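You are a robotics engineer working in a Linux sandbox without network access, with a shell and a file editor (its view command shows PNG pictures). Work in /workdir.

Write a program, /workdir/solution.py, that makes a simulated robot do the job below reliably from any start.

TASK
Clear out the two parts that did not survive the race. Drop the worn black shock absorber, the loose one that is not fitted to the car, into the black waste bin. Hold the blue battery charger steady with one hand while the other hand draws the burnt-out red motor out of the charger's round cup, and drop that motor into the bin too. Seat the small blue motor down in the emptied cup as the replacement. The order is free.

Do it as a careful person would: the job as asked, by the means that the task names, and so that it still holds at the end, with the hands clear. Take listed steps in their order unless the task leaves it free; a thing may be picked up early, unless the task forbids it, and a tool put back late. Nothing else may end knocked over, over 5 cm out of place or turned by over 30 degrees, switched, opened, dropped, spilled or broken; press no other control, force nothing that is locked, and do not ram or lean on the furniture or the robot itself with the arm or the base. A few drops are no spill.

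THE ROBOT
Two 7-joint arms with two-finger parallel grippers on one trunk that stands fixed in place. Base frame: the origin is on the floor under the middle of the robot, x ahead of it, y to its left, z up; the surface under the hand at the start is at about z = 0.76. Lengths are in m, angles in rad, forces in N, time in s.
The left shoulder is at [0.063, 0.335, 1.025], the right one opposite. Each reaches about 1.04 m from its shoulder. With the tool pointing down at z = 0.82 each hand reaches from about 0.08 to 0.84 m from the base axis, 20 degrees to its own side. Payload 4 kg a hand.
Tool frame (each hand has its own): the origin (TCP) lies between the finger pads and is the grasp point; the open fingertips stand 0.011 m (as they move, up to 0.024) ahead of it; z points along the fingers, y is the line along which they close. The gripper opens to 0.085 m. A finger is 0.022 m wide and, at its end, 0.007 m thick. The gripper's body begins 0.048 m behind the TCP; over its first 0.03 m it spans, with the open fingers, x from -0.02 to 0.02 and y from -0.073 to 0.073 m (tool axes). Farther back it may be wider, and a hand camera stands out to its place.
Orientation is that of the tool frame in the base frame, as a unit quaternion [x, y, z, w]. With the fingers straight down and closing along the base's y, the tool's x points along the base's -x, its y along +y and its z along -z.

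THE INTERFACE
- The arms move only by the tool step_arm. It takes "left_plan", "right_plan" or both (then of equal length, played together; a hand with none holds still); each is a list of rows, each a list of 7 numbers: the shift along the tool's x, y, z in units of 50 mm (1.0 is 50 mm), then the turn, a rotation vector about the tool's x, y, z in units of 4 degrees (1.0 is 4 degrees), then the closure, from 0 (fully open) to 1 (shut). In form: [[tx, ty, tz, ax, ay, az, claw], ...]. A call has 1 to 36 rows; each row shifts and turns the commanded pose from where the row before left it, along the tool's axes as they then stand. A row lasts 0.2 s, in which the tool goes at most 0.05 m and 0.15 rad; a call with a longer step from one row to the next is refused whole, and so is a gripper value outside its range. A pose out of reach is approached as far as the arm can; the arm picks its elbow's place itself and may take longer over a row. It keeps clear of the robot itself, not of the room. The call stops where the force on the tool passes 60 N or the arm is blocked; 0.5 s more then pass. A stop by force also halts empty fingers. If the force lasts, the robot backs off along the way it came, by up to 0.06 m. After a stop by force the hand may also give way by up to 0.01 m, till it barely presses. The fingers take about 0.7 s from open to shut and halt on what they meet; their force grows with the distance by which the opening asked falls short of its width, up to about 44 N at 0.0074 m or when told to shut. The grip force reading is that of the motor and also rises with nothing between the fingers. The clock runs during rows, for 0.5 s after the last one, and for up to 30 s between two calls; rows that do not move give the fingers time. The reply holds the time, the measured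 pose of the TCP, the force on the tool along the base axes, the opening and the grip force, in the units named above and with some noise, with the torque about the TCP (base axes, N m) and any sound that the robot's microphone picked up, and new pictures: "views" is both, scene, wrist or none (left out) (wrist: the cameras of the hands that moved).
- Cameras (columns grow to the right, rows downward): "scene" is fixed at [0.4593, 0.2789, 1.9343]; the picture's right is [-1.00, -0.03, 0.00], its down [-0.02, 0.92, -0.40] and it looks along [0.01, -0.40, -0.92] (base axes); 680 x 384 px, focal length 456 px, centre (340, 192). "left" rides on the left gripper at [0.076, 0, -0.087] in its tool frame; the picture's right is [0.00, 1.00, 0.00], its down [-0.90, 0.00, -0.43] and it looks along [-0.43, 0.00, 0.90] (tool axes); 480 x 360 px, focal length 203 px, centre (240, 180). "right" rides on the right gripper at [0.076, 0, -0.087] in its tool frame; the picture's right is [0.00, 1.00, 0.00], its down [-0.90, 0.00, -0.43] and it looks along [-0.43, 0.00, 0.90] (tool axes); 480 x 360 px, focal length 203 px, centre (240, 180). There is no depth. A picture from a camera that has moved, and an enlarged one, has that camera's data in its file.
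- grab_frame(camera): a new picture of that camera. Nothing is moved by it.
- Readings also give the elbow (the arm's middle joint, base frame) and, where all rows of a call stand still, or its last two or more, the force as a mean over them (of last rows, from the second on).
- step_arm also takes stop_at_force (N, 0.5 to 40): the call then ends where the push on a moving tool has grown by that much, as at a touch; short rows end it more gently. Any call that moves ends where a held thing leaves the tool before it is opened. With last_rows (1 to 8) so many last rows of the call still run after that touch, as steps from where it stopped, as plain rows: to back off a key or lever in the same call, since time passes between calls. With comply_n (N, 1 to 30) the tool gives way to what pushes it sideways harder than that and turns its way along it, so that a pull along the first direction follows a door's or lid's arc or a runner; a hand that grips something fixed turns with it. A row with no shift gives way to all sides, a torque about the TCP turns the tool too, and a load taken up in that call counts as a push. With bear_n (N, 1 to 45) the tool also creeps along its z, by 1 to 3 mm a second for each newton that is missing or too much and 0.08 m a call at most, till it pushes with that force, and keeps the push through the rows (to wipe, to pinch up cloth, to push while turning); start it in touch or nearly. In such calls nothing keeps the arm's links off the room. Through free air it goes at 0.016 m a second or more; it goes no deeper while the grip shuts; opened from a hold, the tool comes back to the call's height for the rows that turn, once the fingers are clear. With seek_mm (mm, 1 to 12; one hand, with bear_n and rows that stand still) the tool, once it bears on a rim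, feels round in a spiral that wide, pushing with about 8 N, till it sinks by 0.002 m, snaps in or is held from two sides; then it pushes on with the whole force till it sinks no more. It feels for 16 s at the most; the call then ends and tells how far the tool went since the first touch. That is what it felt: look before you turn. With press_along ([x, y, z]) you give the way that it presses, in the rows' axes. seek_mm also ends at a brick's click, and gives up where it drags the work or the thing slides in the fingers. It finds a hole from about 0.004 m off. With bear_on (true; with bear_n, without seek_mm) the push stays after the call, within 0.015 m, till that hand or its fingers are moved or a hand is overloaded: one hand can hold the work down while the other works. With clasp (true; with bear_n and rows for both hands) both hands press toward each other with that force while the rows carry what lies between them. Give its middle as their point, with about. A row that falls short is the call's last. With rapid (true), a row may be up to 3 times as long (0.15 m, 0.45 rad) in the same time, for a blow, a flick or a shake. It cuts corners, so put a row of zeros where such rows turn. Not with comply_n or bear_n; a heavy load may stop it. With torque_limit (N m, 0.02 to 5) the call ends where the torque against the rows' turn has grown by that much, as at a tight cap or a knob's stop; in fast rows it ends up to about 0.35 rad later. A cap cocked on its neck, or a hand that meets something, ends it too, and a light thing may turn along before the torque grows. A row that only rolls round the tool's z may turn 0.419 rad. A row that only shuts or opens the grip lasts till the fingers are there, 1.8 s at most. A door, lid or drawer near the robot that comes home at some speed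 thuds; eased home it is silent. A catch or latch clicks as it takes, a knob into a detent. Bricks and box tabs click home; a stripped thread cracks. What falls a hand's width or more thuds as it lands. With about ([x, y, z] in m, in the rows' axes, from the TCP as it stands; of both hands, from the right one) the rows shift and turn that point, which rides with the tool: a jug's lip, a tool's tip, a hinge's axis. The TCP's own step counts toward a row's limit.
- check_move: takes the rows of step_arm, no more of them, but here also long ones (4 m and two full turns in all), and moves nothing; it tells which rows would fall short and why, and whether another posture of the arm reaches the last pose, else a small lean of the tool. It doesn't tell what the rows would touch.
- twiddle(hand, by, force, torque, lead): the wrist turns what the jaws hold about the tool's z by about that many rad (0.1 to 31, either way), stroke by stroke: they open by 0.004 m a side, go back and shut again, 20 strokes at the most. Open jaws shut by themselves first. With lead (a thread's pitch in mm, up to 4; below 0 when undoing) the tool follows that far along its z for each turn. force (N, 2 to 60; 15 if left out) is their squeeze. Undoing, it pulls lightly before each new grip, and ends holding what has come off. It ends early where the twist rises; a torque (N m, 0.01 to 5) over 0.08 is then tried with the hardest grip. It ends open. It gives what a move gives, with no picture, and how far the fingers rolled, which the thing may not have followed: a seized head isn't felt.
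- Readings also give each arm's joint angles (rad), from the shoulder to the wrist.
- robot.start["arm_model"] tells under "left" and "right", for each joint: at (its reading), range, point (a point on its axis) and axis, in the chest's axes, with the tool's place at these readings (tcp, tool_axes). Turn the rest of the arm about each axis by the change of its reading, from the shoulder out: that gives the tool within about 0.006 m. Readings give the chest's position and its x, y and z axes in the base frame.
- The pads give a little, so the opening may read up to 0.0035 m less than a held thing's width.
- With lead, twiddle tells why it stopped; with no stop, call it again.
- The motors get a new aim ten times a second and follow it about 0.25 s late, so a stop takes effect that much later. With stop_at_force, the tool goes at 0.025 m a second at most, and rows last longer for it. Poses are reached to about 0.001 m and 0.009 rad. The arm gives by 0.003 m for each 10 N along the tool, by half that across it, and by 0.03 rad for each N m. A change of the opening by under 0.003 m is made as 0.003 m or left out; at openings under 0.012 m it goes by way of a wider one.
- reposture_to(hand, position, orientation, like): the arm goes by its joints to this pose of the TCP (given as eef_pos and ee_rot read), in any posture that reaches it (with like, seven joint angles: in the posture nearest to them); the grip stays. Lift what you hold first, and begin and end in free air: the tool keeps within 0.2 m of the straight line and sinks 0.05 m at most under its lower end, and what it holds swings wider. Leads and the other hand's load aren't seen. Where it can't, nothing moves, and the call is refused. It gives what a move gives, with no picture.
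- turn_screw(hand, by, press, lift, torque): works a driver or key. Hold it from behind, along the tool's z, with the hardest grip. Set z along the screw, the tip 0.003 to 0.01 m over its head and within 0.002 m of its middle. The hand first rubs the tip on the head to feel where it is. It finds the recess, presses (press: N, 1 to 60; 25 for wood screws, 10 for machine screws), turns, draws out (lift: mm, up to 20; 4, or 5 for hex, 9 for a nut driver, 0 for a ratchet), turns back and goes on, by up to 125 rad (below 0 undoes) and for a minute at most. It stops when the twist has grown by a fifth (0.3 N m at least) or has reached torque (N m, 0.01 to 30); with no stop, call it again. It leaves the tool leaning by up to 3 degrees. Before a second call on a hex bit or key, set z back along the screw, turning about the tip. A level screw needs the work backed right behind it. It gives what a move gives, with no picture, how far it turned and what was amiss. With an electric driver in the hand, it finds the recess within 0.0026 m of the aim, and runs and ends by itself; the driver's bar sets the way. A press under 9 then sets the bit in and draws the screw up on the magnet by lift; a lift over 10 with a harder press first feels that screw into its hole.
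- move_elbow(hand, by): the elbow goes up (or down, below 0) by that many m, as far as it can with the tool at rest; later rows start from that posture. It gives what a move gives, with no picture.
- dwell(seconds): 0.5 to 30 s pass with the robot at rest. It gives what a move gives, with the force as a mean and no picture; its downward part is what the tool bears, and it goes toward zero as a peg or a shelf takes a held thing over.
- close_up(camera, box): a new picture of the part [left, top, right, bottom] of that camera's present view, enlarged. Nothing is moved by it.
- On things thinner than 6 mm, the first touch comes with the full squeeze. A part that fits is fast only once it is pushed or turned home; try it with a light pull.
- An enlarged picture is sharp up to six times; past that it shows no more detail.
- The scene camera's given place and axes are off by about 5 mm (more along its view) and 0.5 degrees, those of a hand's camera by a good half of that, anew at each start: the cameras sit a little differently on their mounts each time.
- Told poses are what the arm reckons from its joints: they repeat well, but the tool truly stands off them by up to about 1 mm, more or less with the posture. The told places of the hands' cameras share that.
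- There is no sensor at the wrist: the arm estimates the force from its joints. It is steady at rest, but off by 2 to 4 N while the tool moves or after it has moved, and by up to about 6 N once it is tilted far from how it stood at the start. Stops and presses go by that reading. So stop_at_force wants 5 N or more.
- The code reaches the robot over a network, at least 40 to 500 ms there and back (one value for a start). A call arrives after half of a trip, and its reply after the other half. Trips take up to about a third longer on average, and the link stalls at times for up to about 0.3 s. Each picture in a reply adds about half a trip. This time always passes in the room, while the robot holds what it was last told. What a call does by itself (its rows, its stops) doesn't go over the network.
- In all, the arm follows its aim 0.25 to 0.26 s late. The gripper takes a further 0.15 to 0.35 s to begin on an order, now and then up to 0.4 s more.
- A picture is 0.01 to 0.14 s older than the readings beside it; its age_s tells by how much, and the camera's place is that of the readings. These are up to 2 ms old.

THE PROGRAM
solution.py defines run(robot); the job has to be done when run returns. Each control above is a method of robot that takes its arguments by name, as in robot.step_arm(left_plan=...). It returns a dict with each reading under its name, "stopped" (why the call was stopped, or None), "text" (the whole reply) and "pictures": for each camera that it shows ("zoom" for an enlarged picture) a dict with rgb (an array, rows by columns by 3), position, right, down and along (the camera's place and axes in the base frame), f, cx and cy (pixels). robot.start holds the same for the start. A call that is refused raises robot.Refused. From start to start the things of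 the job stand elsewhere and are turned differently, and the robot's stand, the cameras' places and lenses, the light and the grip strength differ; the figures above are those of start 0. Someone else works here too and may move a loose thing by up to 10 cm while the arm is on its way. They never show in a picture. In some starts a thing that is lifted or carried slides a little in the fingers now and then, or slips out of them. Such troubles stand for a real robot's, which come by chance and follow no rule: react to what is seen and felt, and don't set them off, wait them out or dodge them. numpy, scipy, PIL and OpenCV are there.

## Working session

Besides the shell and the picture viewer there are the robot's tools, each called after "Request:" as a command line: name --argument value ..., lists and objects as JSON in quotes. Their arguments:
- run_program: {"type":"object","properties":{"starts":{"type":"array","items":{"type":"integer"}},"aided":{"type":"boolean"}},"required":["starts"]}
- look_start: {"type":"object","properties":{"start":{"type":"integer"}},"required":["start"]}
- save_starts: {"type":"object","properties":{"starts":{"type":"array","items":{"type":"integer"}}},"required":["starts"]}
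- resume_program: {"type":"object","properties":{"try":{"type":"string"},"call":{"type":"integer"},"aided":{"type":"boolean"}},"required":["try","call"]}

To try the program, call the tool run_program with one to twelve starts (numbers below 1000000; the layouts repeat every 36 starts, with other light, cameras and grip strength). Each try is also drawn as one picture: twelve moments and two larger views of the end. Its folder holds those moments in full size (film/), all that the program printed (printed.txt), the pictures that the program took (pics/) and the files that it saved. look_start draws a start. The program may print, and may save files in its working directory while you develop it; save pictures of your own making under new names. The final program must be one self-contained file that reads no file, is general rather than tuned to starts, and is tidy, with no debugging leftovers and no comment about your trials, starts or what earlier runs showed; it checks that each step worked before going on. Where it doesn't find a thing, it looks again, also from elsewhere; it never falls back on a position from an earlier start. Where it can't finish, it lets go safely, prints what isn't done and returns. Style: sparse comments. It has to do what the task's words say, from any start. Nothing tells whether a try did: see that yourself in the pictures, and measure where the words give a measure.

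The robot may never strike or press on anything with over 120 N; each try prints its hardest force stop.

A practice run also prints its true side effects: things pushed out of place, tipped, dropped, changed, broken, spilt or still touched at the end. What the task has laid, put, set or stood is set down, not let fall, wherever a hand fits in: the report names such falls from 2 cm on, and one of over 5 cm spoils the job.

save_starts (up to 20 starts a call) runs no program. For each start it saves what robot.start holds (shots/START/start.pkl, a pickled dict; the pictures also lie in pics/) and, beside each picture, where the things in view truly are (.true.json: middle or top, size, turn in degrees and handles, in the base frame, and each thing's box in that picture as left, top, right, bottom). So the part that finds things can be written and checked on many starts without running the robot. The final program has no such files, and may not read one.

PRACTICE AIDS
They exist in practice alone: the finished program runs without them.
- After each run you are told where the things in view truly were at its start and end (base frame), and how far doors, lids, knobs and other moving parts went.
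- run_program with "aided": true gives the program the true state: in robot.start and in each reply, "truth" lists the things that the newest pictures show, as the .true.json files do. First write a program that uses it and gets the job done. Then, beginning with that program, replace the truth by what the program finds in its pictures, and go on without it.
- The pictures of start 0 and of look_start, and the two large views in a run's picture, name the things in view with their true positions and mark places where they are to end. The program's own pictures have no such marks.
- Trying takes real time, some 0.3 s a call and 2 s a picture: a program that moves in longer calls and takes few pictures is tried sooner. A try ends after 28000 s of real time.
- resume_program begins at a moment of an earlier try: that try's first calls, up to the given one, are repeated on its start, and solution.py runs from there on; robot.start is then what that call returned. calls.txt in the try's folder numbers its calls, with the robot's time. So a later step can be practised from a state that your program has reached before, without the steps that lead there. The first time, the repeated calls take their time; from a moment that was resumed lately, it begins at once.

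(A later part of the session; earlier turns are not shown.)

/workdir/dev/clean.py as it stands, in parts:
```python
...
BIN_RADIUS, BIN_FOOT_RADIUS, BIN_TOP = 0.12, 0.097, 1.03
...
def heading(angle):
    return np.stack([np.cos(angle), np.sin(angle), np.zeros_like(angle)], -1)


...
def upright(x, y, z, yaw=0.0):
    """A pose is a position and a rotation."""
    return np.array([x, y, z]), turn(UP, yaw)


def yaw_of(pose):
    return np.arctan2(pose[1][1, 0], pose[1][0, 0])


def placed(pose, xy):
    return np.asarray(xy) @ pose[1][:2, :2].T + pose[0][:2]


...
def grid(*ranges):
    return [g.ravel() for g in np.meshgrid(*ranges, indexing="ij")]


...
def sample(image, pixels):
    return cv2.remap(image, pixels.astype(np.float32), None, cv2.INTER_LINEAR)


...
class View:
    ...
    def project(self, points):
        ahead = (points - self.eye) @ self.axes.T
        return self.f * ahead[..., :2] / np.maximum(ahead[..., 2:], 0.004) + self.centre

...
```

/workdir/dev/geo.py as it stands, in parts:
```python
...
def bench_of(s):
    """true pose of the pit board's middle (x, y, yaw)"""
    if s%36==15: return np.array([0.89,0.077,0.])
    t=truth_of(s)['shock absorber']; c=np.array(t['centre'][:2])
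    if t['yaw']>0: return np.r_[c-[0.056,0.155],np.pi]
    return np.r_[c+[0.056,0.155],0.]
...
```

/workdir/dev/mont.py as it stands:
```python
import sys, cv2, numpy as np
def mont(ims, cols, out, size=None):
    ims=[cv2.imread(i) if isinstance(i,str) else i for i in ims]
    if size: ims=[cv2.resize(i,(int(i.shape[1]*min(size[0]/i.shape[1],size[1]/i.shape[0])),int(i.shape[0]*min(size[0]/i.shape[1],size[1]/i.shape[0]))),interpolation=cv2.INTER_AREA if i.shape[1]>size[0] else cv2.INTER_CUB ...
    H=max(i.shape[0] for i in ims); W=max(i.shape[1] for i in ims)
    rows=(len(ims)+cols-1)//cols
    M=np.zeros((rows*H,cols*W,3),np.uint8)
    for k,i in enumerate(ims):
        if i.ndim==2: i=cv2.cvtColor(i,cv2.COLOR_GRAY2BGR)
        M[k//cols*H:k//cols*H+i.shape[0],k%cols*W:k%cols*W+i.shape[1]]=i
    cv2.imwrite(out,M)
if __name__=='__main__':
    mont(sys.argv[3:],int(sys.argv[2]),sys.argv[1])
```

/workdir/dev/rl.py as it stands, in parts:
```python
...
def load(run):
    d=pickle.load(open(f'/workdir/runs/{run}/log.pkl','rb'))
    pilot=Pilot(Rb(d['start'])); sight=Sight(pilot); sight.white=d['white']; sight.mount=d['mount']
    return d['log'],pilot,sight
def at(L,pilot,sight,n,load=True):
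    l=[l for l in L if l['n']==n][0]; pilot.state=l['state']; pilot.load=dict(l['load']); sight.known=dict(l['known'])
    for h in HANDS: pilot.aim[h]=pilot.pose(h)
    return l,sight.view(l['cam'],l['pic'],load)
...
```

```bash
cd /workdir; cat dev/brief.sh dev/rl.py dev/q6.py dev/q7.py dev/ed.py; ls runs | tail -20; du -sh runs; df -h /workdir | tail -1
```

```text
#!/bin/bash
for d in "$@"; do echo "== $d"; grep -E '!!|NOT SEEN|REFUSED|forget|put_down|seek|spiral|-> False|end t|Traceback' $d/dbg.txt | cut -c1-150; done
"""Replay helper: rebuild views from a run's log."""
import sys,pickle,glob; sys.path.insert(0,'/workdir/dev')
from mont import mont
exec(open('/workdir/dev/clean.py').read())
class Rb:
    def __init__(s,st): s.start=st
def load(run):
    d=pickle.load(open(f'/workdir/runs/{run}/log.pkl','rb'))
    pilot=Pilot(Rb(d['start'])); sight=Sight(pilot); sight.white=d['white']; sight.mount=d['mount']
    return d['log'],pilot,sight
def at(L,pilot,sight,n,load=True):
    l=[l for l in L if l['n']==n][0]; pilot.state=l['state']; pilot.load=dict(l['load']); sight.known=dict(l['known'])
    for h in HANDS: pilot.aim[h]=pilot.pose(h)
    return l,sight.view(l['cam'],l['pic'],load)
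def show(v,items=(),k=1):
    im=np.clip(v.colour[:,:,::-1]*200,0,255); im=(im*(0.55+0.45*v.free[...,None])+(1-v.free[...,None])*[0,40,0]).astype(np.uint8)
    im=cv2.resize(im,None,fx=k,fy=k,interpolation=cv2.INTER_CUBIC)
    for n,pose in items:
        for _,_,poly in v.outlines(n,pose): cv2.polylines(im,[np.round(np.clip((poly+.5)*k-.5,-1e4,1e4)*16).astype(np.int32)],True,(0,255,255),1,cv2.LINE_AA,4)
    return im
if __name__=='__main__':
    ims=[]
    for a in sys.argv[1:]:
        if '_' in a: L,pilot,sight=load(a+'/..' if False else a); tag=a; continue
        l,v=at(L,pilot,sight,int(a))
        im=show(v,[(n,p) for n,p in l['known'].items() if n in('red','blue','shock')]); cv2.putText(im,f'{tag} {a}',(3,14),0,0.5,(0,0,255),1); ims.append(cv2.resize(im,(480,360)))
    while len(ims)%3 and len(ims)>3: ims.append(ims[0]*0)
    cv2.imwrite('/workdir/v/rl.png',np.vstack([np.hstack(ims[i:i+3]) for i in range(0,len(ims),3)]))
import sys,re,glob; sys.argv=sys.argv[:1]
exec(open('/workdir/dev/rl.py').read().split("if __name__")[0])
for run in sorted(glob.glob('/workdir/runs/01[01678]*')):
    L=pickle.load(open(run+'/log.pkl','rb'))['log']; seen=[]
    for l in L:
        for t in l['truth'] or []:
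            if t['name']=='charger plug' and 'centre' in t:
                s=(tuple(t['centre']),t['yaw'],t['tilt'])
                if not seen or seen[-1][1]!=s: seen.append((l['n'],s)); size=t['size']
    ch=L[-1]['known']['charger']
    print(run[-7:],[(n,c,y,t) for n,(c,y,t) in seen][:4], np.round(local(ch,np.array(seen[0][1][0])),3) if seen else '', size if seen else '')
import sys,re,glob; A=sys.argv[1:]; sys.argv=sys.argv[:1]
exec(open('/workdir/dev/rl.py').read().split("if __name__")[0])
from geo import bench_of
ims=[]
for run,n in zip(A[::2],A[1::2]):
    L,pilot,sight=load(run); l,v=at(L,pilot,sight,int(n)); b=bench_of(int(run.split('start')[1])%36); B=upright(b[0],b[1],0.76,b[2])
    s=1600; u,w=np.meshgrid(np.arange(-0.25,0.15,1/s),np.arange(0.25,-0.25,-1/s))
    P=np.dstack([placed(B,np.dstack([u,w])),0*u+0.773])
    im=np.clip(sample(v.colour,v.project(P))[:,:,::-1]*220,0,255).astype(np.uint8).copy()
    def px(x,y): return int((x+0.25)*s),int((0.25-y)*s)
    for r in (BOARD,PLATE,*FIXTURES[:7]): cv2.rectangle(im,px(r[0],r[2]),px(r[1],r[3]),(0,0,255),1)
    ims.append(im); print(run,np.round(sight.known['bench'][0],3),b)
cv2.imwrite('v/a.png',np.hstack(ims))
def edit(p,pairs):
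    p='/workdir/dev/'+p; s=open(p).read()
    for a,b in pairs:
        if isinstance(a,tuple):
            i=s.index(a[0]); j=s.index(a[1],i) if a[1] else len(s); s=s[:i]+b+s[j:]
        else:
            assert s.count(a)==1,(s.count(a),a); s=s.replace(a,b)
    open(p,'w').write(s)
016_start6
016_start8
017_start16
017_start17
017_start18
017_start19
017_start20
017_start21
017_start22
017_start23
018_start24
018_start25
018_start26
018_start28
018_start30
018_start31
018_start32
018_start33
018_start35
018_start53
1.6G	runs
/dev/vda        252G  3.1G   79G   4% /
```

View /workdir/start0/pics/000_scene.png

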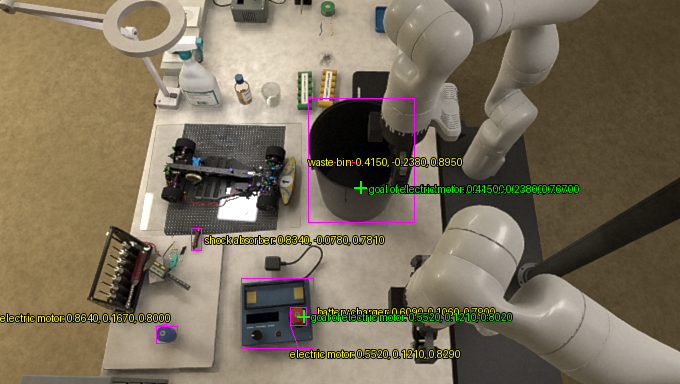

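```bash
cd /workdir; cat dev/geo.py | head -40; cat > dev/q8.py <<'EOF'
import sys,re,glob; A=sys.argv[1:]; sys.argv=sys.argv[:1]
exec(open('/workdir/dev/rl.py').read().split("if __name__")[0])
from geo import bench_of
ims=[]
BO=(-0.13,0.13,-0.164,0.164); PL=(-0.333,0.100,-0.515,-0.182)
for run,n in zip(A[::2],A[1::2]):
    L,pilot,sight=load(run); l,v=at(L,pilot,sight,int(n)); b=bench_of(int(run.split('start')[1])%36); B=upright(b[0],b[1],0.76,b[2]+0.038)
    s=1000; u,w=np.meshgrid(np.arange(-0.4,0.18,1/s),np.arange(0.25,-0.56,-1/s))
    P=np.dstack([placed(B,np.dstack([u,w])),0*u+0.768])
    im=np.clip(sample(v.colour,v.project(P))[:,:,::-1]*220,0,255).astype(np.uint8).copy()
    def px(x,y): return int((x+0.4)*s),int((0.25-y)*s)
    for r in (BO,PL): cv2.rectangle(im,px(r[0],r[2]),px(r[1],r[3]),(0,0,255),1)
    ims.append(im); print(run,np.round(sight.known['bench'][0],3),np.round(yaw_of(sight.known['bench']),3),b)
cv2.imwrite('v/a.png',np.hstack(ims))
EOF
cat runs/018_start31/dbg.txt | cut -c1-170 | head -90
```

```text
import pickle, numpy as np, cv2, sys, json
sys.path.insert(0,'/workdir/dev')
from mont import mont
def proj(p,X):
    d=np.asarray(X)-p['position']; z=d@p['along']
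    return np.stack([p['cx']+p['f']*(d@p['right'])/z,p['cy']+p['f']*(d@p['down'])/z],-1)
def ray(p,u,v):
    d=p['along']+p['right']*(u-p['cx'])/p['f']+p['down']*(v-p['cy'])/p['f']; return d/np.linalg.norm(d)
def onz(p,u,v,z):
    d=ray(p,u,v); return p['position']+d*(z-p['position'][2])/d[2]
def tri(obs):
    A=np.zeros((3,3));b=np.zeros(3)
    for p,u,v in obs:
        d=ray(p,u,v);M=np.eye(3)-np.outer(d,d);A+=M;b+=M@p['position']
    return np.linalg.solve(A,b)
def loadpic(path):
    p={k:(np.array(v) if isinstance(v,list) else v) for k,v in json.load(open(path+'.json')).items()}
    p['rgb']=cv2.imread(path+'.png')[:,:,::-1].copy(); return p
def rectify(p,o,ex,ey,ur,vr,s,grid=None):
    u=np.arange(ur[0],ur[1],1/s); v=np.arange(vr[0],vr[1],1/s)
    U,V=np.meshgrid(u,v)
    X=np.array(o)+U[...,None]*np.array(ex)+V[...,None]*np.array(ey)
    uv=(proj(p,X)-0.5).astype(np.float32)
    im=cv2.remap(p['rgb'][:,:,::-1],uv[...,0],uv[...,1],cv2.INTER_CUBIC)
    if grid:
        im=(255*(im/255.)**0.7).astype(np.uint8)
        for k in np.arange(np.ceil(ur[0]/grid)*grid,ur[1],grid):
            x=int(round((k-ur[0])*s))
            for kk in np.arange(np.ceil(vr[0]/grid)*grid,vr[1],grid):
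                y=int(round((kk-vr[0])*s)); cv2.circle(im,(x,y),1,(0,255,255),-1)
                cv2.putText(im,f'{kk*1000:.0f}',(0,y+4),0,0.35,(0,0,255),1)
            cv2.putText(im,f'{k*1000:.0f}',(x-10,12),0,0.35,(0,0,255),1)
    return im

def truth_of(s):
    T={}
    for c in ('scene','left','right'):
        for th in json.load(open(f'/workdir/shots/{s}/pics/000_{c}.true.json'))['things']:
            if 'size' in th: T[(th['name'],tuple(th.get('centre',th.get('top'))))]=th
    out={}
orient  t=0
 -> bench [0.892 0.076 0.760] 0 [0.320 -0.200 0.760] yaw0 err[-4.0 -5.0] true yaw140 tilt0 [0.524 0.090 0.800] yaw-14 err[5.0 1.0] true yaw-16 tilt0
search blue t=0
 look_down_on [0.842 0.026 0.793] t=0
  -> left
 NOT SEEN blue pic4
 look_down_on [0.892 0.176 0.793] t=12
  -> left
 = blue pic6 [0.793 0.198 0.800] ax[0.00 0.00 1.00] err[0.8 0.2 0.0] true yaw63 tilt0
= red pic6 [0.572 0.055 0.829] ax[0.00 0.00 1.00] err[5.9 2.1 0.0] true yaw-16 tilt0
discard shock t=15
 search shock t=15
  look_down_on [0.842 0.026 0.793] t=15
   -> left
  = shock pic8 [0.834 -0.076 0.781] ax[-0.15 -0.99 0.00] err[-0.0 1.5 0.0] true yaw-90 tilt0
 pick_up shock t=18
  close_in shock t=18
   come_to l [0.829 -0.066 0.800] az-69 t45 w36 m-0.9 t=18
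   = shock pic10 [0.834 -0.078 0.781] ax[-0.15 -0.99 -0.00] err[0.5 -0.1 0.0] true yaw-90 tilt0
   come_to l [0.829 -0.067 0.800] az-69 t45 w36 m-0.7 t=26
  pinch l [0.829 -0.067 0.800] az-69 t45 w36 m-0.7 t=28
   -> width 0.0164
 throw_away  t=36
  carry  t=36
   park right t=36
   # step_arm 42.4 ['stopped in row 6 (left hand): the held thing left the tool; the commanded pose is now the measured one']
   !! Upset the shock absorber slipped out of the fingers
discard shock t=46
 search shock t=46
  look_down_on [0.699 -0.092 0.793] t=46
   -> left
  NOT SEEN shock pic15
  look_down_on [0.712 -0.224 0.793] t=50
   -> right
  NOT SEEN shock pic16
  look_down_on [0.842 0.026 0.793] t=56
   -> left
  = shock pic18 [0.756 -0.090 0.768] ax[0.12 -0.99 0.00] err[-0.4 1.1 0.0] true yaw-76 tilt36
 pick_up shock t=58
  close_in shock t=58
   !! NoWay no hand can get at the shock absorber
  push_out  t=58
   close_in shock t=58
    come_to l [0.746 -0.132 0.794] az-57 t24v w0 m0.4 t=58
    = shock pic20 [0.756 -0.091 0.768] ax[0.12 -0.99 0.00] err[0.3 0.3 0.0] true yaw-76 tilt36
    come_to l [0.747 -0.132 0.794] az-57 t24v w0 m0.7 t=70
   = shock pic22 [0.748 -0.006 0.768] ax[0.41 -0.91 -0.00] err[0.0 -0.3 0.0] true yaw-59 tilt36
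   close_in shock t=82
    come_to l [0.741 -0.050 0.793] az-66 t16v w0 m1.0 t=82
    = shock pic24 [0.748 -0.006 0.768] ax[0.41 -0.91 0.00] err[-0.1 -0.3 0.0] true yaw-59 tilt36
    come_to l [0.738 -0.054 0.792] az-20 t15v w0 m1.1 t=86
   NOT SEEN shock pic26
   search shock t=100
    forget shock pic26
    look_down_on [0.748 -0.006 0.793] t=100
     -> right
    = shock pic29 [0.750 0.072 0.781] ax[0.03 -1.00 0.00] err[-0.7 -3.9 13.0] true yaw-80 tilt36
  close_in shock t=104
   come_to l [0.750 0.081 0.801] az-83 t15v w56 m0.9 t=104
   = shock pic31 [0.750 0.088 0.781] ax[0.03 -1.00 -0.00] err[-1.5 12.5 13.0] true yaw-80 tilt36
   come_to l [0.749 0.094 0.800] az-83 t5v w56 m1.2 t=113
  pinch l [0.749 0.094 0.800] az-83 t5v w56 m1.2 t=119
   !! Trouble the grip missed the shock absorber
discard red t=129
 draw_red  t=129
  close_in charger t=129
   come_to l [0.463 0.147 0.827] az-104 t5v w22 m6.1 t=129
   = charger pic35 [0.520 0.086 0.800] yaw-16 err[0.5 -2.5] true yaw-16 tilt0
   come_to l [0.460 0.145 0.827] az-106 t5v w22 m6.4 t=139
  pinch l [0.460 0.145 0.827] az-106 t5v w22 m6.4 t=141
   -> width 0.0040
  close_in red t=148
   come_to r [0.566 0.046 0.851] az90 t20 w60 m1.5 t=148
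   = red pic39 [0.566 0.052 0.827] ax[0.00 0.00 1.00] err[0.5 -1.2 -2.0] true yaw-16 tilt0
   come_to r [0.566 0.048 0.849] az90 t20 w60 m1.6 t=154
  pinch r [0.566 0.048 0.849] az90 t20 w60 m1.6 t=156
   -> width 0.0357
 throw_away  t=168
  carry  t=168
   -> [0.320 -0.200 1.100] tilt 0
  = bin pic43 [0.326 -0.200 0.760] yaw0 err[2.0 -5.0] true yaw140 tilt0
  lower_into_bin  t=174
   -> [0.326 -0.220 0.850]
seat_blue  t=184
 pick_up blue t=184
  close_in blue t=184
   come_to l [0.790 0.196 0.822] az30 t20 w60 m2.5 t=184
   = blue pic45 [0.793 0.198 0.800] ax[0.00 0.00 1.00] err[0.5 -0.0 0.0] true yaw63 tilt0
   come_to l [0.790 0.196 0.822] az30 t20 w60 m2.6 t=196
  pinch l [0.790 0.196 0.822] az30 t20 w60 m2.6 t=200
```

```bash
cd /workdir; python dev/q8.py 018_start31 4 018_start31 1 018_start33 1
```

```text
018_start31 [0.892 0.076 0.76 ] 0.0 [0.89  0.077 0.   ]Traceback (most recent call last):
  File "/workdir/dev/q8.py", line 13, in <module>
    ims.append(im); print(run,np.round(sight.known['bench'][0],3),np.round(yaw_of(sight.known['bench']),3),b)
                                       ~~~~~~~~~~~^^^^^^^^^
KeyError: 'bench'
```

View /workdir/v/a.png

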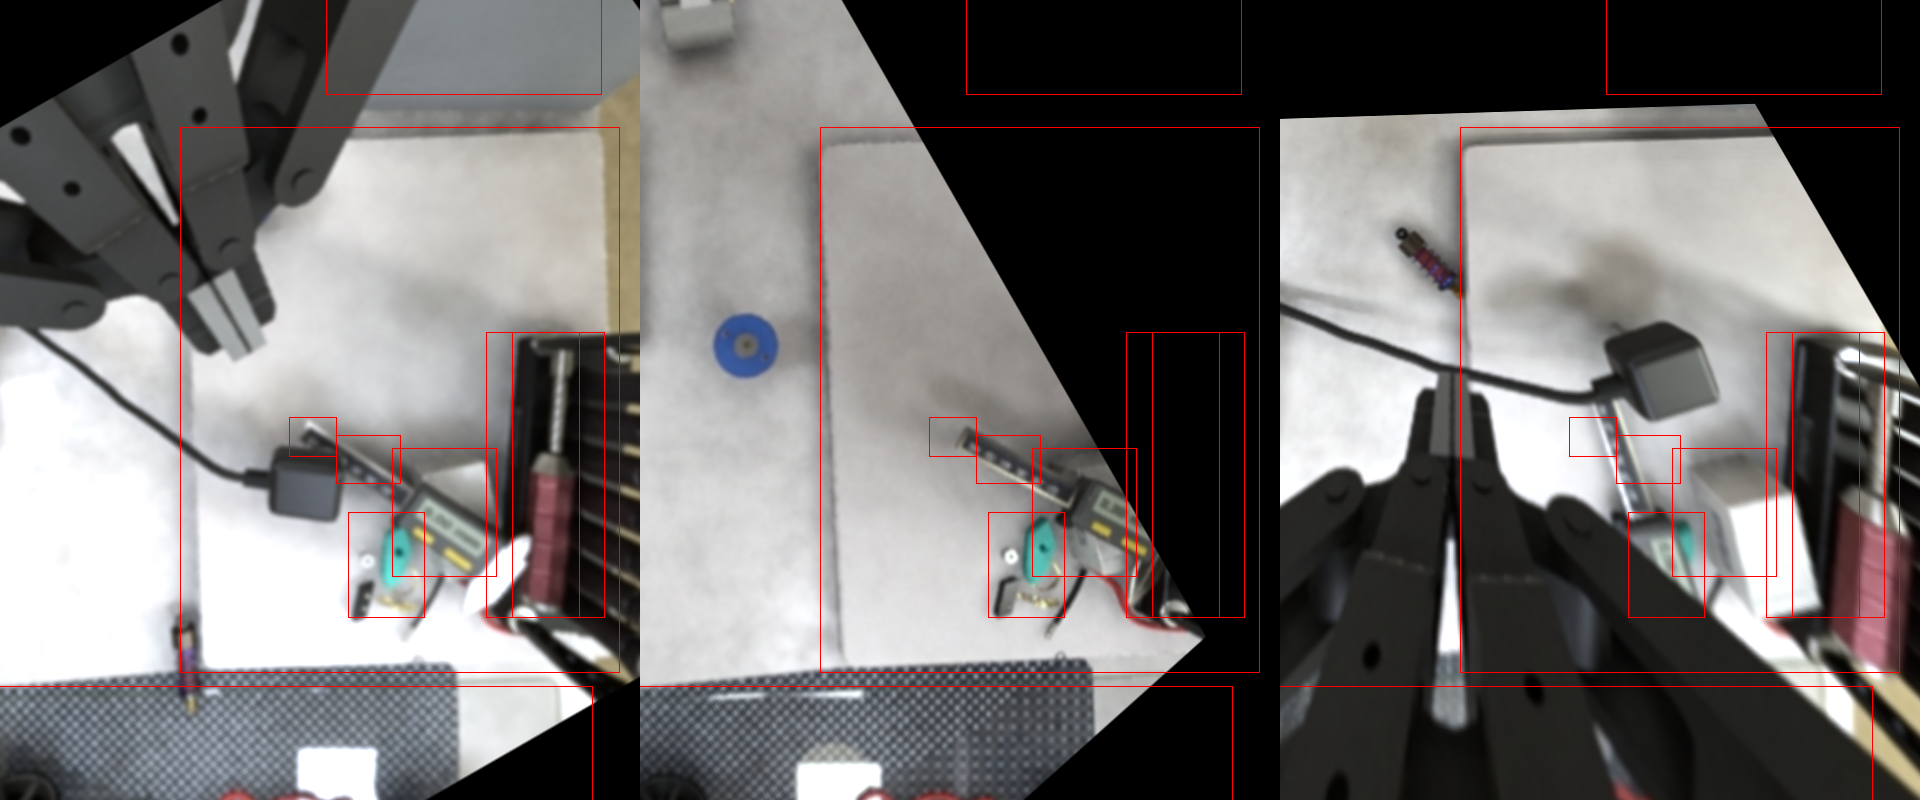

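```bash
cd /workdir; sed -i "s/; print(run,np.round(sight.known.*$//" dev/q8.py; python dev/q8.py 018_start31 4 018_start31 1 018_start33 1
```

```text
(no output)
```

View /workdir/v/a.png

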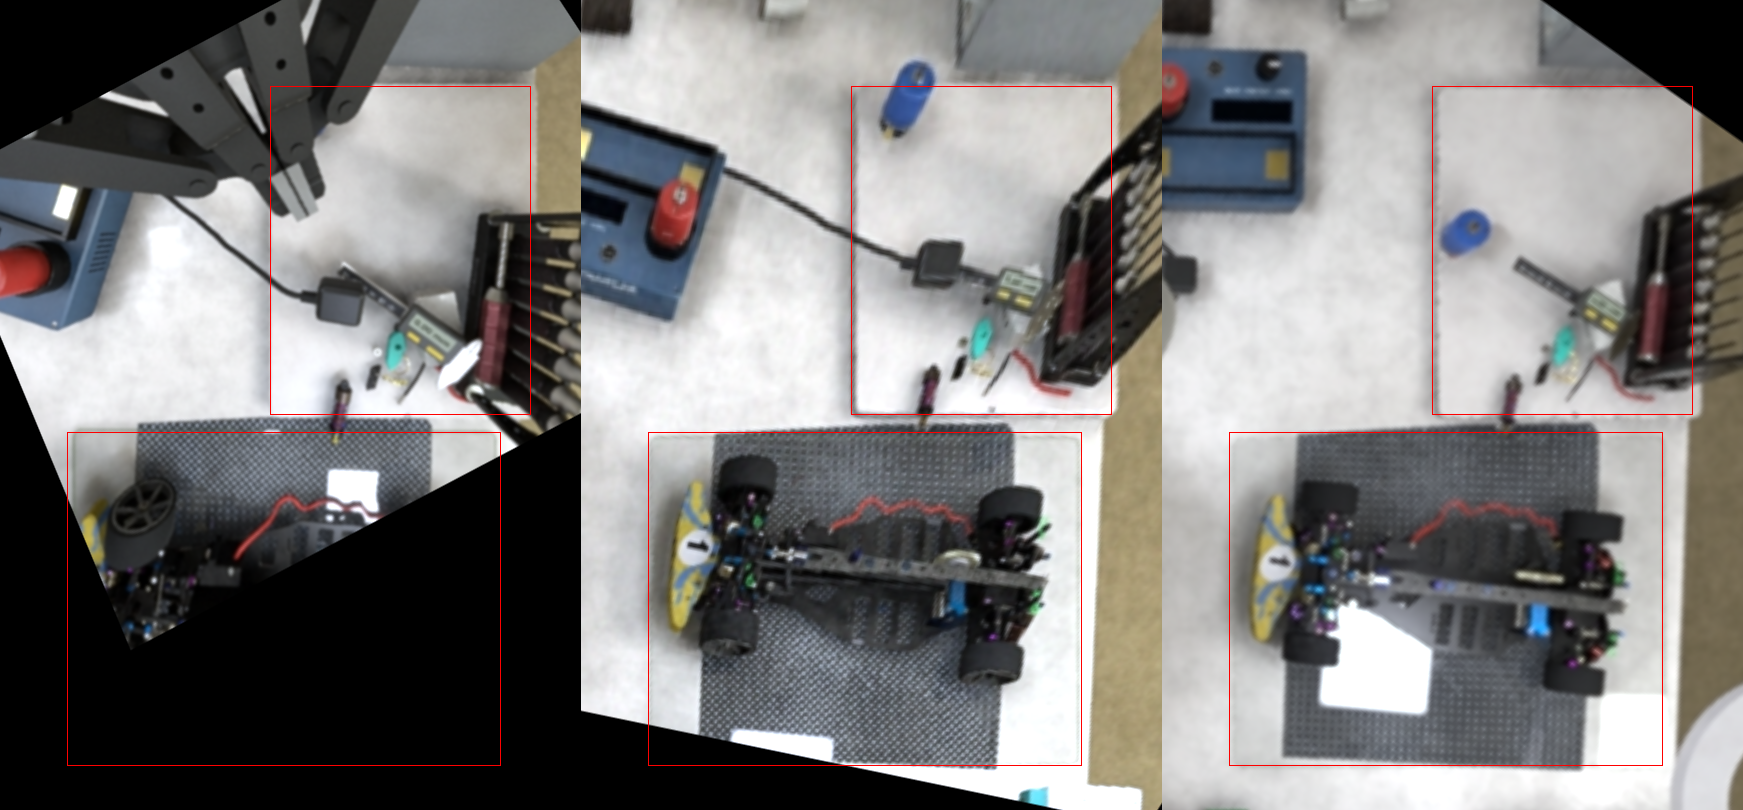

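```bash
cd /workdir; grep -n -B12 -A12 "bin pic24" runs/018_start28/dbg.txt | cut -c1-170; grep -n -B22 -A6 "missed the charger" runs/018_start33/dbg.txt | cut -c1-200; sed -i "s/if n in('red','blue','shock')/if n in(('red','blue','shock','bin') if 'B' in sys.argv[0:1]+[__import__('os').environ.get('B','')] else ('red','blue','shock'))/" dev/rl.py; B=B python dev/rl.py 018_start28 1 24 25
```

```text
35-   come_to r [0.587 0.159 0.827] az78 t5v w22 m6.2 t=88
36-  pinch r [0.587 0.159 0.827] az78 t5v w22 m6.2 t=92
37-   -> width 0.0042
38-  close_in red t=100
39-   come_to l [0.473 0.250 0.851] az-70 t20 w60 m1.3 t=100
40-   = red pic21 [0.476 0.247 0.827] ax[0.00 0.00 1.00] err[1.5 1.8 -2.0] true yaw168 tilt0
41-   lumps 1 [0.473 0.076] [0.473 0.076] cords 45
42-   come_to l [0.475 0.250 0.849] az-70 t20 w60 m1.6 t=111
43-  pinch l [0.475 0.250 0.849] az-70 t20 w60 m1.6 t=114
44-   -> width 0.0353
45-  # step_arm 126.8 ['stopped in row 3 (right hand): the held thing left the tool; the commanded pose is now the measured one']
46- throw_away  t=128
47:  = bin pic24 [0.360 -0.250 0.760] yaw0 err[-36.0 -50.0] true yaw155 tilt0
48-  carry  t=128
49-   park right t=128
50-   -> [0.360 -0.250 1.100] tilt 15
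51-  lower_into_bin  t=142
52-   -> [0.360 -0.260 0.850]
53-seat_blue  t=155
54- pick_up blue t=155
55-  close_in blue t=155
56-   come_to l [0.864 0.256 0.821] az40 t30 w60 m2.1 t=155
57-   = blue pic28 [0.868 0.260 0.800] ax[0.00 0.00 1.00] err[1.9 1.8 0.0] true yaw92 tilt0
58-   lumps 1 [0.473 0.076] [0.473 0.076] cords 48
59-   come_to l [0.864 0.257 0.821] az40 t30 w60 m2.3 t=171
34-  close_in red t=85
35-   come_to l [0.474 0.250 0.851] az50 t20 w60 m1.3 t=85
36-   = red pic17 [0.477 0.252 0.827] ax[0.00 0.00 1.00] err[0.0 1.1 -2.0] true yaw-179 tilt0
37-   lumps 12 [0.492 0.339] [0.508 0.363] cords 46
38-   come_to l [0.475 0.249 0.849] az60 t20 w60 m1.6 t=96
39-  pinch l [0.475 0.249 0.849] az60 t20 w60 m1.6 t=100
40-   -> width 0.0353
41-  # step_arm 108.8 ['stopped in row 7 (left hand): the held thing left the tool; the commanded pose is now the measured one']
42-  !! Upset the red motor slipped out of the fingers
43-discard red t=116
44- search red t=116
45-  look_down_on [0.475 0.249 0.793] t=116
46-   -> left
47-  = red pic22 [0.477 0.250 0.827] ax[0.00 0.00 1.00] err[0.7 1.5 -2.0] true yaw-179 tilt0
48-  lumps 12 [0.491 0.341] [0.507 0.365] cords 65
49- draw_red  t=119
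50-  close_in charger t=119
51-   come_to r [0.606 0.185 0.828] az91 t30 w22 m5.6 t=119
52-   = charger pic24 [0.532 0.232 0.800] yaw-179 err[-0.1 1.7] true yaw-179 tilt0
53-   lumps 13 [0.491 0.333] [0.523 0.365] cords 67
54-   come_to r [0.606 0.185 0.828] az91 t30 w22 m5.7 t=124
55-  pinch r [0.606 0.185 0.828] az91 t30 w22 m5.7 t=128
56:   !! Trouble the grip missed the charger
57-discard red t=134
58- draw_red  t=134
59-  close_in charger t=134
60-   come_to l [0.606 0.195 0.826] az0 t0 w22 m5.2 t=134
61-    park right t=138
62-   = charger pic27 [0.532 0.230 0.800] yaw-179 err[-0.1 0.4] true yaw-179 tilt0
```

View /workdir/v/rl.png

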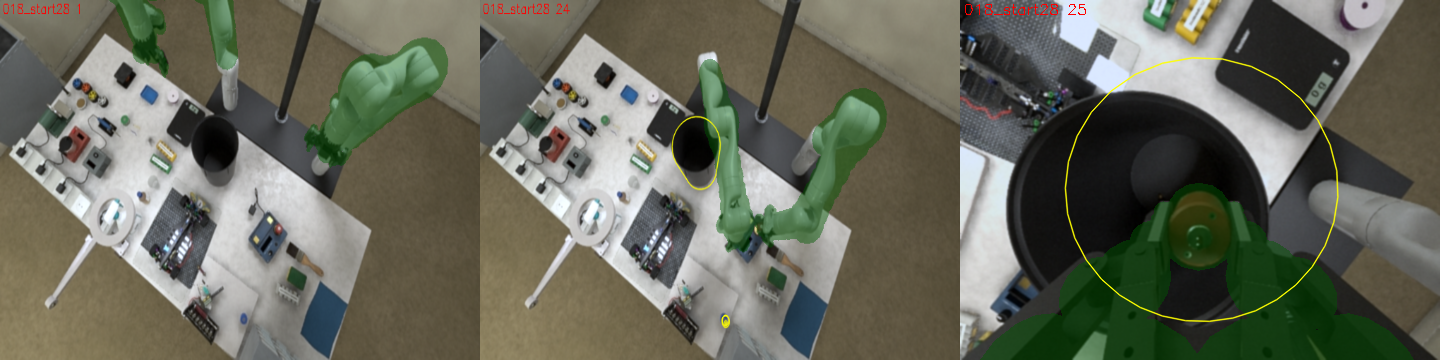

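```bash
cd /workdir; ls runs/018_start33; grep -n -E "^ *[0-9]+" runs/018_start33/calls.txt | awk '{print}' | sed -n '85,112p' | cut -c1-260
```

```text
calls.txt
dbg.txt
film
film.png
log.pkl
pics
printed.txt
solution.py
85:85 157.9 s step_arm
86:86 160.4 s step_arm
87:87 165.3 s reposture_to
88:88 167.2 s reposture_to
89:89 168.2 s step_arm
90:90 168.6 s grab_frame
91:91 169.0 s close_up
92:92 171.3 s step_arm
93:93 171.6 s grab_frame
94:94 174.0 s step_arm
95:95 174.2 s grab_frame
96:96 176.8 s step_arm
97:97 178.2 s step_arm
98:98 180.4 s step_arm
99:99 182.6 s step_arm
100:100 184.4 s step_arm
101:101 184.7 s grab_frame
102:102 189.2 s reposture_to
103:103 194.9 s step_arm
104:104 195.2 s grab_frame
105:105 199.1 s step_arm
106:106 200.6 s step_arm
107:107 201.8 s step_arm
108:108 204.8 s step_arm
109:109 206.6 s step_arm
110:110 214.2 s step_arm
111:111 217.8 s reposture_to
112:112 218.8 s step_arm
```

```bash
cd /workdir; cat > dev/q9.py <<'EOF'
import sys,re,glob,time; A=sys.argv[1:]; sys.argv=sys.argv[:1]
exec(open('/workdir/dev/rl.py').read().split("if __name__")[0])
def rim_near(self, point):
    ring = heading(np.arange(90) * np.pi / 45)
    light, centre = np.log(self.colour.max(2) + 0.04), np.r_[point[:2], BIN_TOP]
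    for step, count in ((0.005, 26), (0.001, 5)):
        steps = np.arange(-count, count + 1) * step
        centres = centre + np.transpose(grid(steps, steps, [0.0]))
        inner, outer = (self.project(centres[:, None] + ring * (BIN_RADIUS + side)) for side in (-0.008, 0.006))
        shown = sample(self.free, inner) * sample(self.free, outer)
        contrast = (shown * (np.tanh((sample(light, outer) - sample(light, inner)) / 0.7) - 0.3)).mean(1) / 0.7
        if step==0.005: c0=contrast; cs=centres
        k = np.argmax(contrast); centre = centres[k]
    second=c0[np.linalg.norm(cs-centre,axis=1)>0.025].max()
    return contrast[k], shown[k].mean(), centre, second
for run in sorted(glob.glob('/workdir/runs/01[678]*')):
    run=run.split('/')[-1]; L,pilot,sight=load(run); T=None; out=[]
    for l in L:
        for t in l['truth'] or []:
            if t['name']=='waste bin' and 'centre' in t: T=np.array(t['centre'])
        if l['zoom'] or T is None: continue
        held=l['held'][1] in('shock','red')
        if not(held or l['n']==1): continue
        _,v=at(L,pilot,sight,l['n']); s,sh,c,sec=rim_near(v,T+[0.03,-0.04,0])
        e=np.linalg.norm((c-T)[:2])*1000
        out.append(f"{l['cam'][0]}{l['n']}:{s:.2f}/{sec:.2f}/{sh:.2f} {e:.0f}{'!' if e>12 else ''}")
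    print(run[-2:],' | '.join(out))
EOF
python dev/q9.py
```

```text
15 s1:0.56/0.12/1.00 14! | s16:0.56/0.12/1.00 14! | r17:0.58/0.29/0.75 5 | s26:0.55/0.11/1.00 13! | r27:0.55/0.16/0.71 6
27 s1:0.92/0.11/0.94 11 | s10:0.92/0.13/0.94 10 | l11:0.52/0.09/0.72 4 | s20:0.53/0.22/0.54 14! | l21:0.51/0.11/0.76 5
29 s1:0.35/0.08/0.93 9 | s16:0.26/0.09/0.70 26! | l17:0.54/0.14/0.74 4 | s26:0.32/0.13/0.99 9 | l27:0.53/0.10/0.79 5
34 s1:0.70/0.08/0.97 14! | s10:0.68/0.10/0.96 14! | l11:0.52/0.11/0.69 7 | s20:0.51/0.15/0.74 13! | l21:0.61/0.13/0.77 7
t6 s1:0.96/0.11/1.00 1 | s10:0.96/0.09/1.00 1 | r11:0.50/0.11/0.72 5 | s20:0.55/0.11/0.57 1 | l21:0.55/0.12/0.66 6
t8 s1:0.97/0.13/1.00 12 | s11:0.97/0.14/1.00 11 | l12:0.48/0.24/0.62 4 | s21:0.97/0.13/1.00 12 | l22:0.24/0.12/0.36 6 | s23:0.82/0.18/0.84 13! | r24:0.29/-0.02/1.00 3
16 s1:0.42/0.24/0.59 1 | s12:0.41/0.16/0.64 1 | r13:0.54/0.15/0.72 1 | s22:0.45/0.25/0.60 10 | r23:0.58/0.07/0.70 2
17 s1:0.96/0.16/1.00 9 | s13:0.96/0.17/1.00 9 | l14:0.48/0.14/0.52 7 | l15:0.15/0.08/0.17 8 | s16:0.76/0.17/0.78 9 | r17:0.00/0.00/0.00 204! | r18:0.13/-0.01/0.69 2 | l19:0.07/0.05/0.10 13! | s20:0.52/0.10/0.55 8 | r21:0.11/-0.06/0.83 2 | s30:0.96/0.17/1.00 9 | l31:0.53/0.24/0.60 4 | s32:0.76/0.24/0.79 11 | r33:0.10/-0.03/1.00 16! | l34:0.48/0.15/0.54 5 | s35:0.74/0.21/0.77 9 | r36:0.08/0.02/0.58 5
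18 s1:0.71/0.09/0.85 2 | s10:0.71/0.09/0.85 2 | l11:0.57/0.15/0.71 5 | s20:0.62/0.15/0.74 1 | l21:0.60/0.14/0.75 5
19 s1:0.82/0.15/1.00 9 | s10:0.45/0.11/0.49 12! | r11:0.40/0.26/0.66 6 | s20:0.81/0.14/1.00 10 | l21:0.54/0.06/0.67 6
20 s1:0.65/0.22/1.00 8 | s12:0.46/0.18/0.71 6 | r13:0.53/0.10/0.72 4 | s22:0.44/0.15/0.52 8 | l23:0.62/0.09/0.74 4
21 s1:0.71/0.36/0.93 10 | s10:0.46/0.29/0.53 12 | r11:0.38/0.17/0.60 4 | s20:0.44/0.29/0.53 12 | r21:0.46/0.16/0.67 5
22 s1:0.18/0.07/0.23 10 | s10:0.78/0.35/1.00 10 | r11:0.41/0.13/0.66 6 | s20:0.24/0.14/0.28 5 | r21:0.58/0.11/0.69 4
23 s1:0.34/0.19/0.43 17! | s13:0.60/0.16/0.87 11 | l14:0.56/0.11/0.70 4 | s23:0.71/0.17/0.89 10 | r24:0.57/0.17/0.78 5
24 s1:0.38/0.09/0.53 26! | s12:0.82/0.36/1.00 26! | l13:0.52/0.14/0.67 6 | s22:0.14/0.07/0.19 70! | r23:0.50/0.22/0.75 5
25 s1:0.91/0.36/1.00 1 | s12:0.90/0.23/1.00 2 | l13:0.57/0.11/0.75 4 | s22:0.51/0.11/0.56 1 | r23:0.62/0.16/0.76 7
26 s1:0.77/0.18/0.90 1 | s10:0.47/0.07/0.50 3 | r11:0.52/0.16/0.67 7 | s20:0.88/0.10/1.00 1 | l21:0.55/0.06/0.66 5
28 s1:0.57/0.04/1.00 1 | s14:0.57/0.04/1.00 1 | l15:0.54/0.12/0.70 5 | s24:0.44/0.13/0.69 4 | l25:0.50/0.07/0.64 5 | s26:0.56/0.05/0.85 2
30 s1:0.61/0.11/1.00 17! | s12:0.37/0.10/0.47 17! | r13:0.60/0.15/0.77 6 | s22:0.42/0.13/0.51 15! | l23:0.61/0.14/0.77 7
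31 s1:0.69/0.04/1.00 9 | s13:0.67/0.04/1.00 9 | s42:0.67/0.17/0.79 8 | r43:0.46/0.15/0.63 4 | s64:0.54/0.09/0.78 9 | l65:0.59/0.10/0.72 4
32 s1:0.15/0.11/0.22 9 | s10:0.74/0.27/1.00 11 | l11:0.52/0.15/0.69 4 | s20:0.58/0.15/0.67 14! | r21:0.66/0.17/0.78 7
33 s1:0.51/0.11/0.54 8 | s10:0.51/0.11/0.54 8 | l11:0.51/0.12/0.73 6 | s34:0.80/0.23/0.84 8 | r35:0.57/0.13/0.79 5
35 s1:0.91/0.11/1.00 6 | s10:0.91/0.10/1.00 6 | l11:0.47/0.12/0.72 4 | s20:0.48/0.14/0.50 5 | r21:0.51/0.17/0.80 8
53 s1:0.93/0.03/1.00 2 | s11:0.92/0.03/1.00 2 | l12:0.47/0.20/0.52 5 | s13:0.67/0.04/0.73 1 | s22:0.92/0.03/1.00 1 | l23:0.48/0.07/0.55 4 | s24:0.72/0.08/0.78 1
```

```bash
cd /workdir; awk '$2>125 && $2<135' runs/018_start33/calls.txt; grep -n -A1 "pinch r" runs/018_start33/dbg.txt | cut -c1-120; cat > solution.py <<'EOF'
def run(robot):
    print(robot.start["text"][:900])
    r = robot.dwell(seconds=1)
    print(r["right_width"], r["right_finger_force"], r["right_force"])
    robot.grab_frame(camera="right")
EOF
```

```text
67 125.1 s close_up
68 128.3 s step_arm
69 128.6 s grab_frame
70 131.1 s step_arm
71 132.0 s step_arm
72 133.9 s step_arm
32:  pinch r [0.606 0.185 0.828] az91 t30 w22 m5.6 t=77
33-   -> width 0.0040
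--
55:  pinch r [0.606 0.185 0.828] az91 t30 w22 m5.7 t=128
56-   !! Trouble the grip missed the charger
--
72:  pinch r [0.474 0.246 0.849] az40 t25 w60 m1.5 t=171
73-   -> width 0.0357
--
156:  pinch r [0.474 0.251 0.849] az50 t20 w60 m2.6 t=375
157-   -> width 0.0353
```

Request:
resume_program --try "018_start33" --call 70

```text
start 33: the program ran to its end; ended at 133 s after 2 calls; force stops 0; side effects: none; picture: runs/019_start33/film.png
truly, at the start (base frame, m): shock absorber middle [0.834, -0.028, 0.781], turned -90.0 degrees; waste bin middle [0.314, -0.182, 0.895], turned 78.0 degrees; battery charger middle [0.532, 0.23, 0.79], turned -179.0 degrees; electric motor middle [0.477, 0.251, 0.829], turned -179.0 degrees; electric motor middle [0.775, 0.134, 0.8], turned -98.0 degrees; charger motor cup top [0.477, 0.251, 0.802], turned -179.0 degrees
truly, at the end (base frame, m): shock absorber middle [0.357, -0.187, 0.772], turned -161.0 degrees; waste bin middle [0.314, -0.182, 0.895], turned 78.0 degrees; battery charger middle [0.532, 0.23, 0.79], turned -179.0 degrees; electric motor middle [0.476, 0.249, 0.829], turned -179.0 degrees; electric motor middle [0.775, 0.134, 0.8], turned -98.0 degrees; charger motor cup top [0.477, 0.251, 0.802], turned -179.0 degrees; charger mode dial middle [0.576, 0.285, 0.81], turned to 0.0 degrees (shut 0.0, open 120.0); charger plug middle [0.497, 0.085, 0.781], turned -90.0 degrees; charger start key middle [0.526, 0.285, 0.802], slid to -0.0 (shut 0.0, open 0.002); battery charger cord middle [0.475, 0.089, 0.773]; battery pack middle [0.668, 0.42, 0.771], turned -82.0 degrees; sponge middle [0.59, 0.43, 0.776]; plastic pit board middle [0.89, 0.127, 0.767], turned -90.0 degrees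; front right car wheel middle [0.656, -0.127, 0.793], turned to -0.0 degrees (shut 0.0, open 360.0); paint brush middle [0.5, 0.44, 0.768], turned -90.0 degrees; wire connector middle [0.866, 0.004, 0.776], turned -90.0 degrees
truly, parts that move: rear right car wheel turns from 0 (shut) to 360 (open) degrees: -0 at the start, -0 to -0 on the way, -0 at the end; front suspension arm turns from 0 (shut) to 6 (open) degrees: -0 at the start, -0 to -0 on the way, -0 at the end; front left car wheel turns from 0 (shut) to 360 (open) degrees: -0 at the start, -0 to -0 on the way, -0 at the end; front suspension arm turns from 0 (shut) to 6 (open) degrees: -0 at the start, -0 to -0 on the way, -0 at the end; front right car wheel turns from 0 (shut) to 360 (open) degrees: -0 at the start, -0 to -0 on the way, -0 at the end; kitchen scale tare button slides from 0 (shut) to 2 (open) mm: -0 at the start, -0 to -0 on the way, -0 at the end; charger start key slides from 0 (shut) to 2 (open) mm: -0 at the start, -0 to -0 on the way, -0 at the end; charger mode dial turns from 0 (shut) to 120 (open) degrees: 0 at the start, 0 to 0 on the way, 0 at the end
t: 131.1
left_eef_pos: [0.4412, 0.1893, 0.9588]
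left_ee_rot: [0.858, 0.496, 0.113, -0.067]
left_force: [-0.6, 1.0, 0.7]
left_ft_torque: [0.14, 0.01, 0.06]
left_width: 0.0
left_finger_force: 19.3
left_joint angles: [0.569, 0.325, 0.026, 1.801, 0.297, 1.044, -1.747]
left_elbow: [0.176, 0.262, 1.4238]
right_eef_pos: [0.6076, 0.1649, 0.8515]
right_ee_rot: [0.679, 0.688, 0.179, -0.182]
right_force: [1.8, 1.5, -0.8]
right_ft_torque: [-0.19, 0.25, 0.2]
right_width: 0.0221
right_finger_force: 0.1
right_joint angles: [0.552, 1.021, -0.007, 0.955, -0.539, 0.955, 1.3]
right_elbow: [0.3689, -0.1469, 1.244]
right joints allow a turn about the tool's z of: [4.538, -2.269]
chest position: [0.0001, -0.0002, 1.0248]
chest axes: [[1.0, 0.0, 0.0], [0.0, 1.0, 0.0], [0.0, 0.0, 1.0]]
0.0221 0.1 [1.4, 1.5, -1.0]
```

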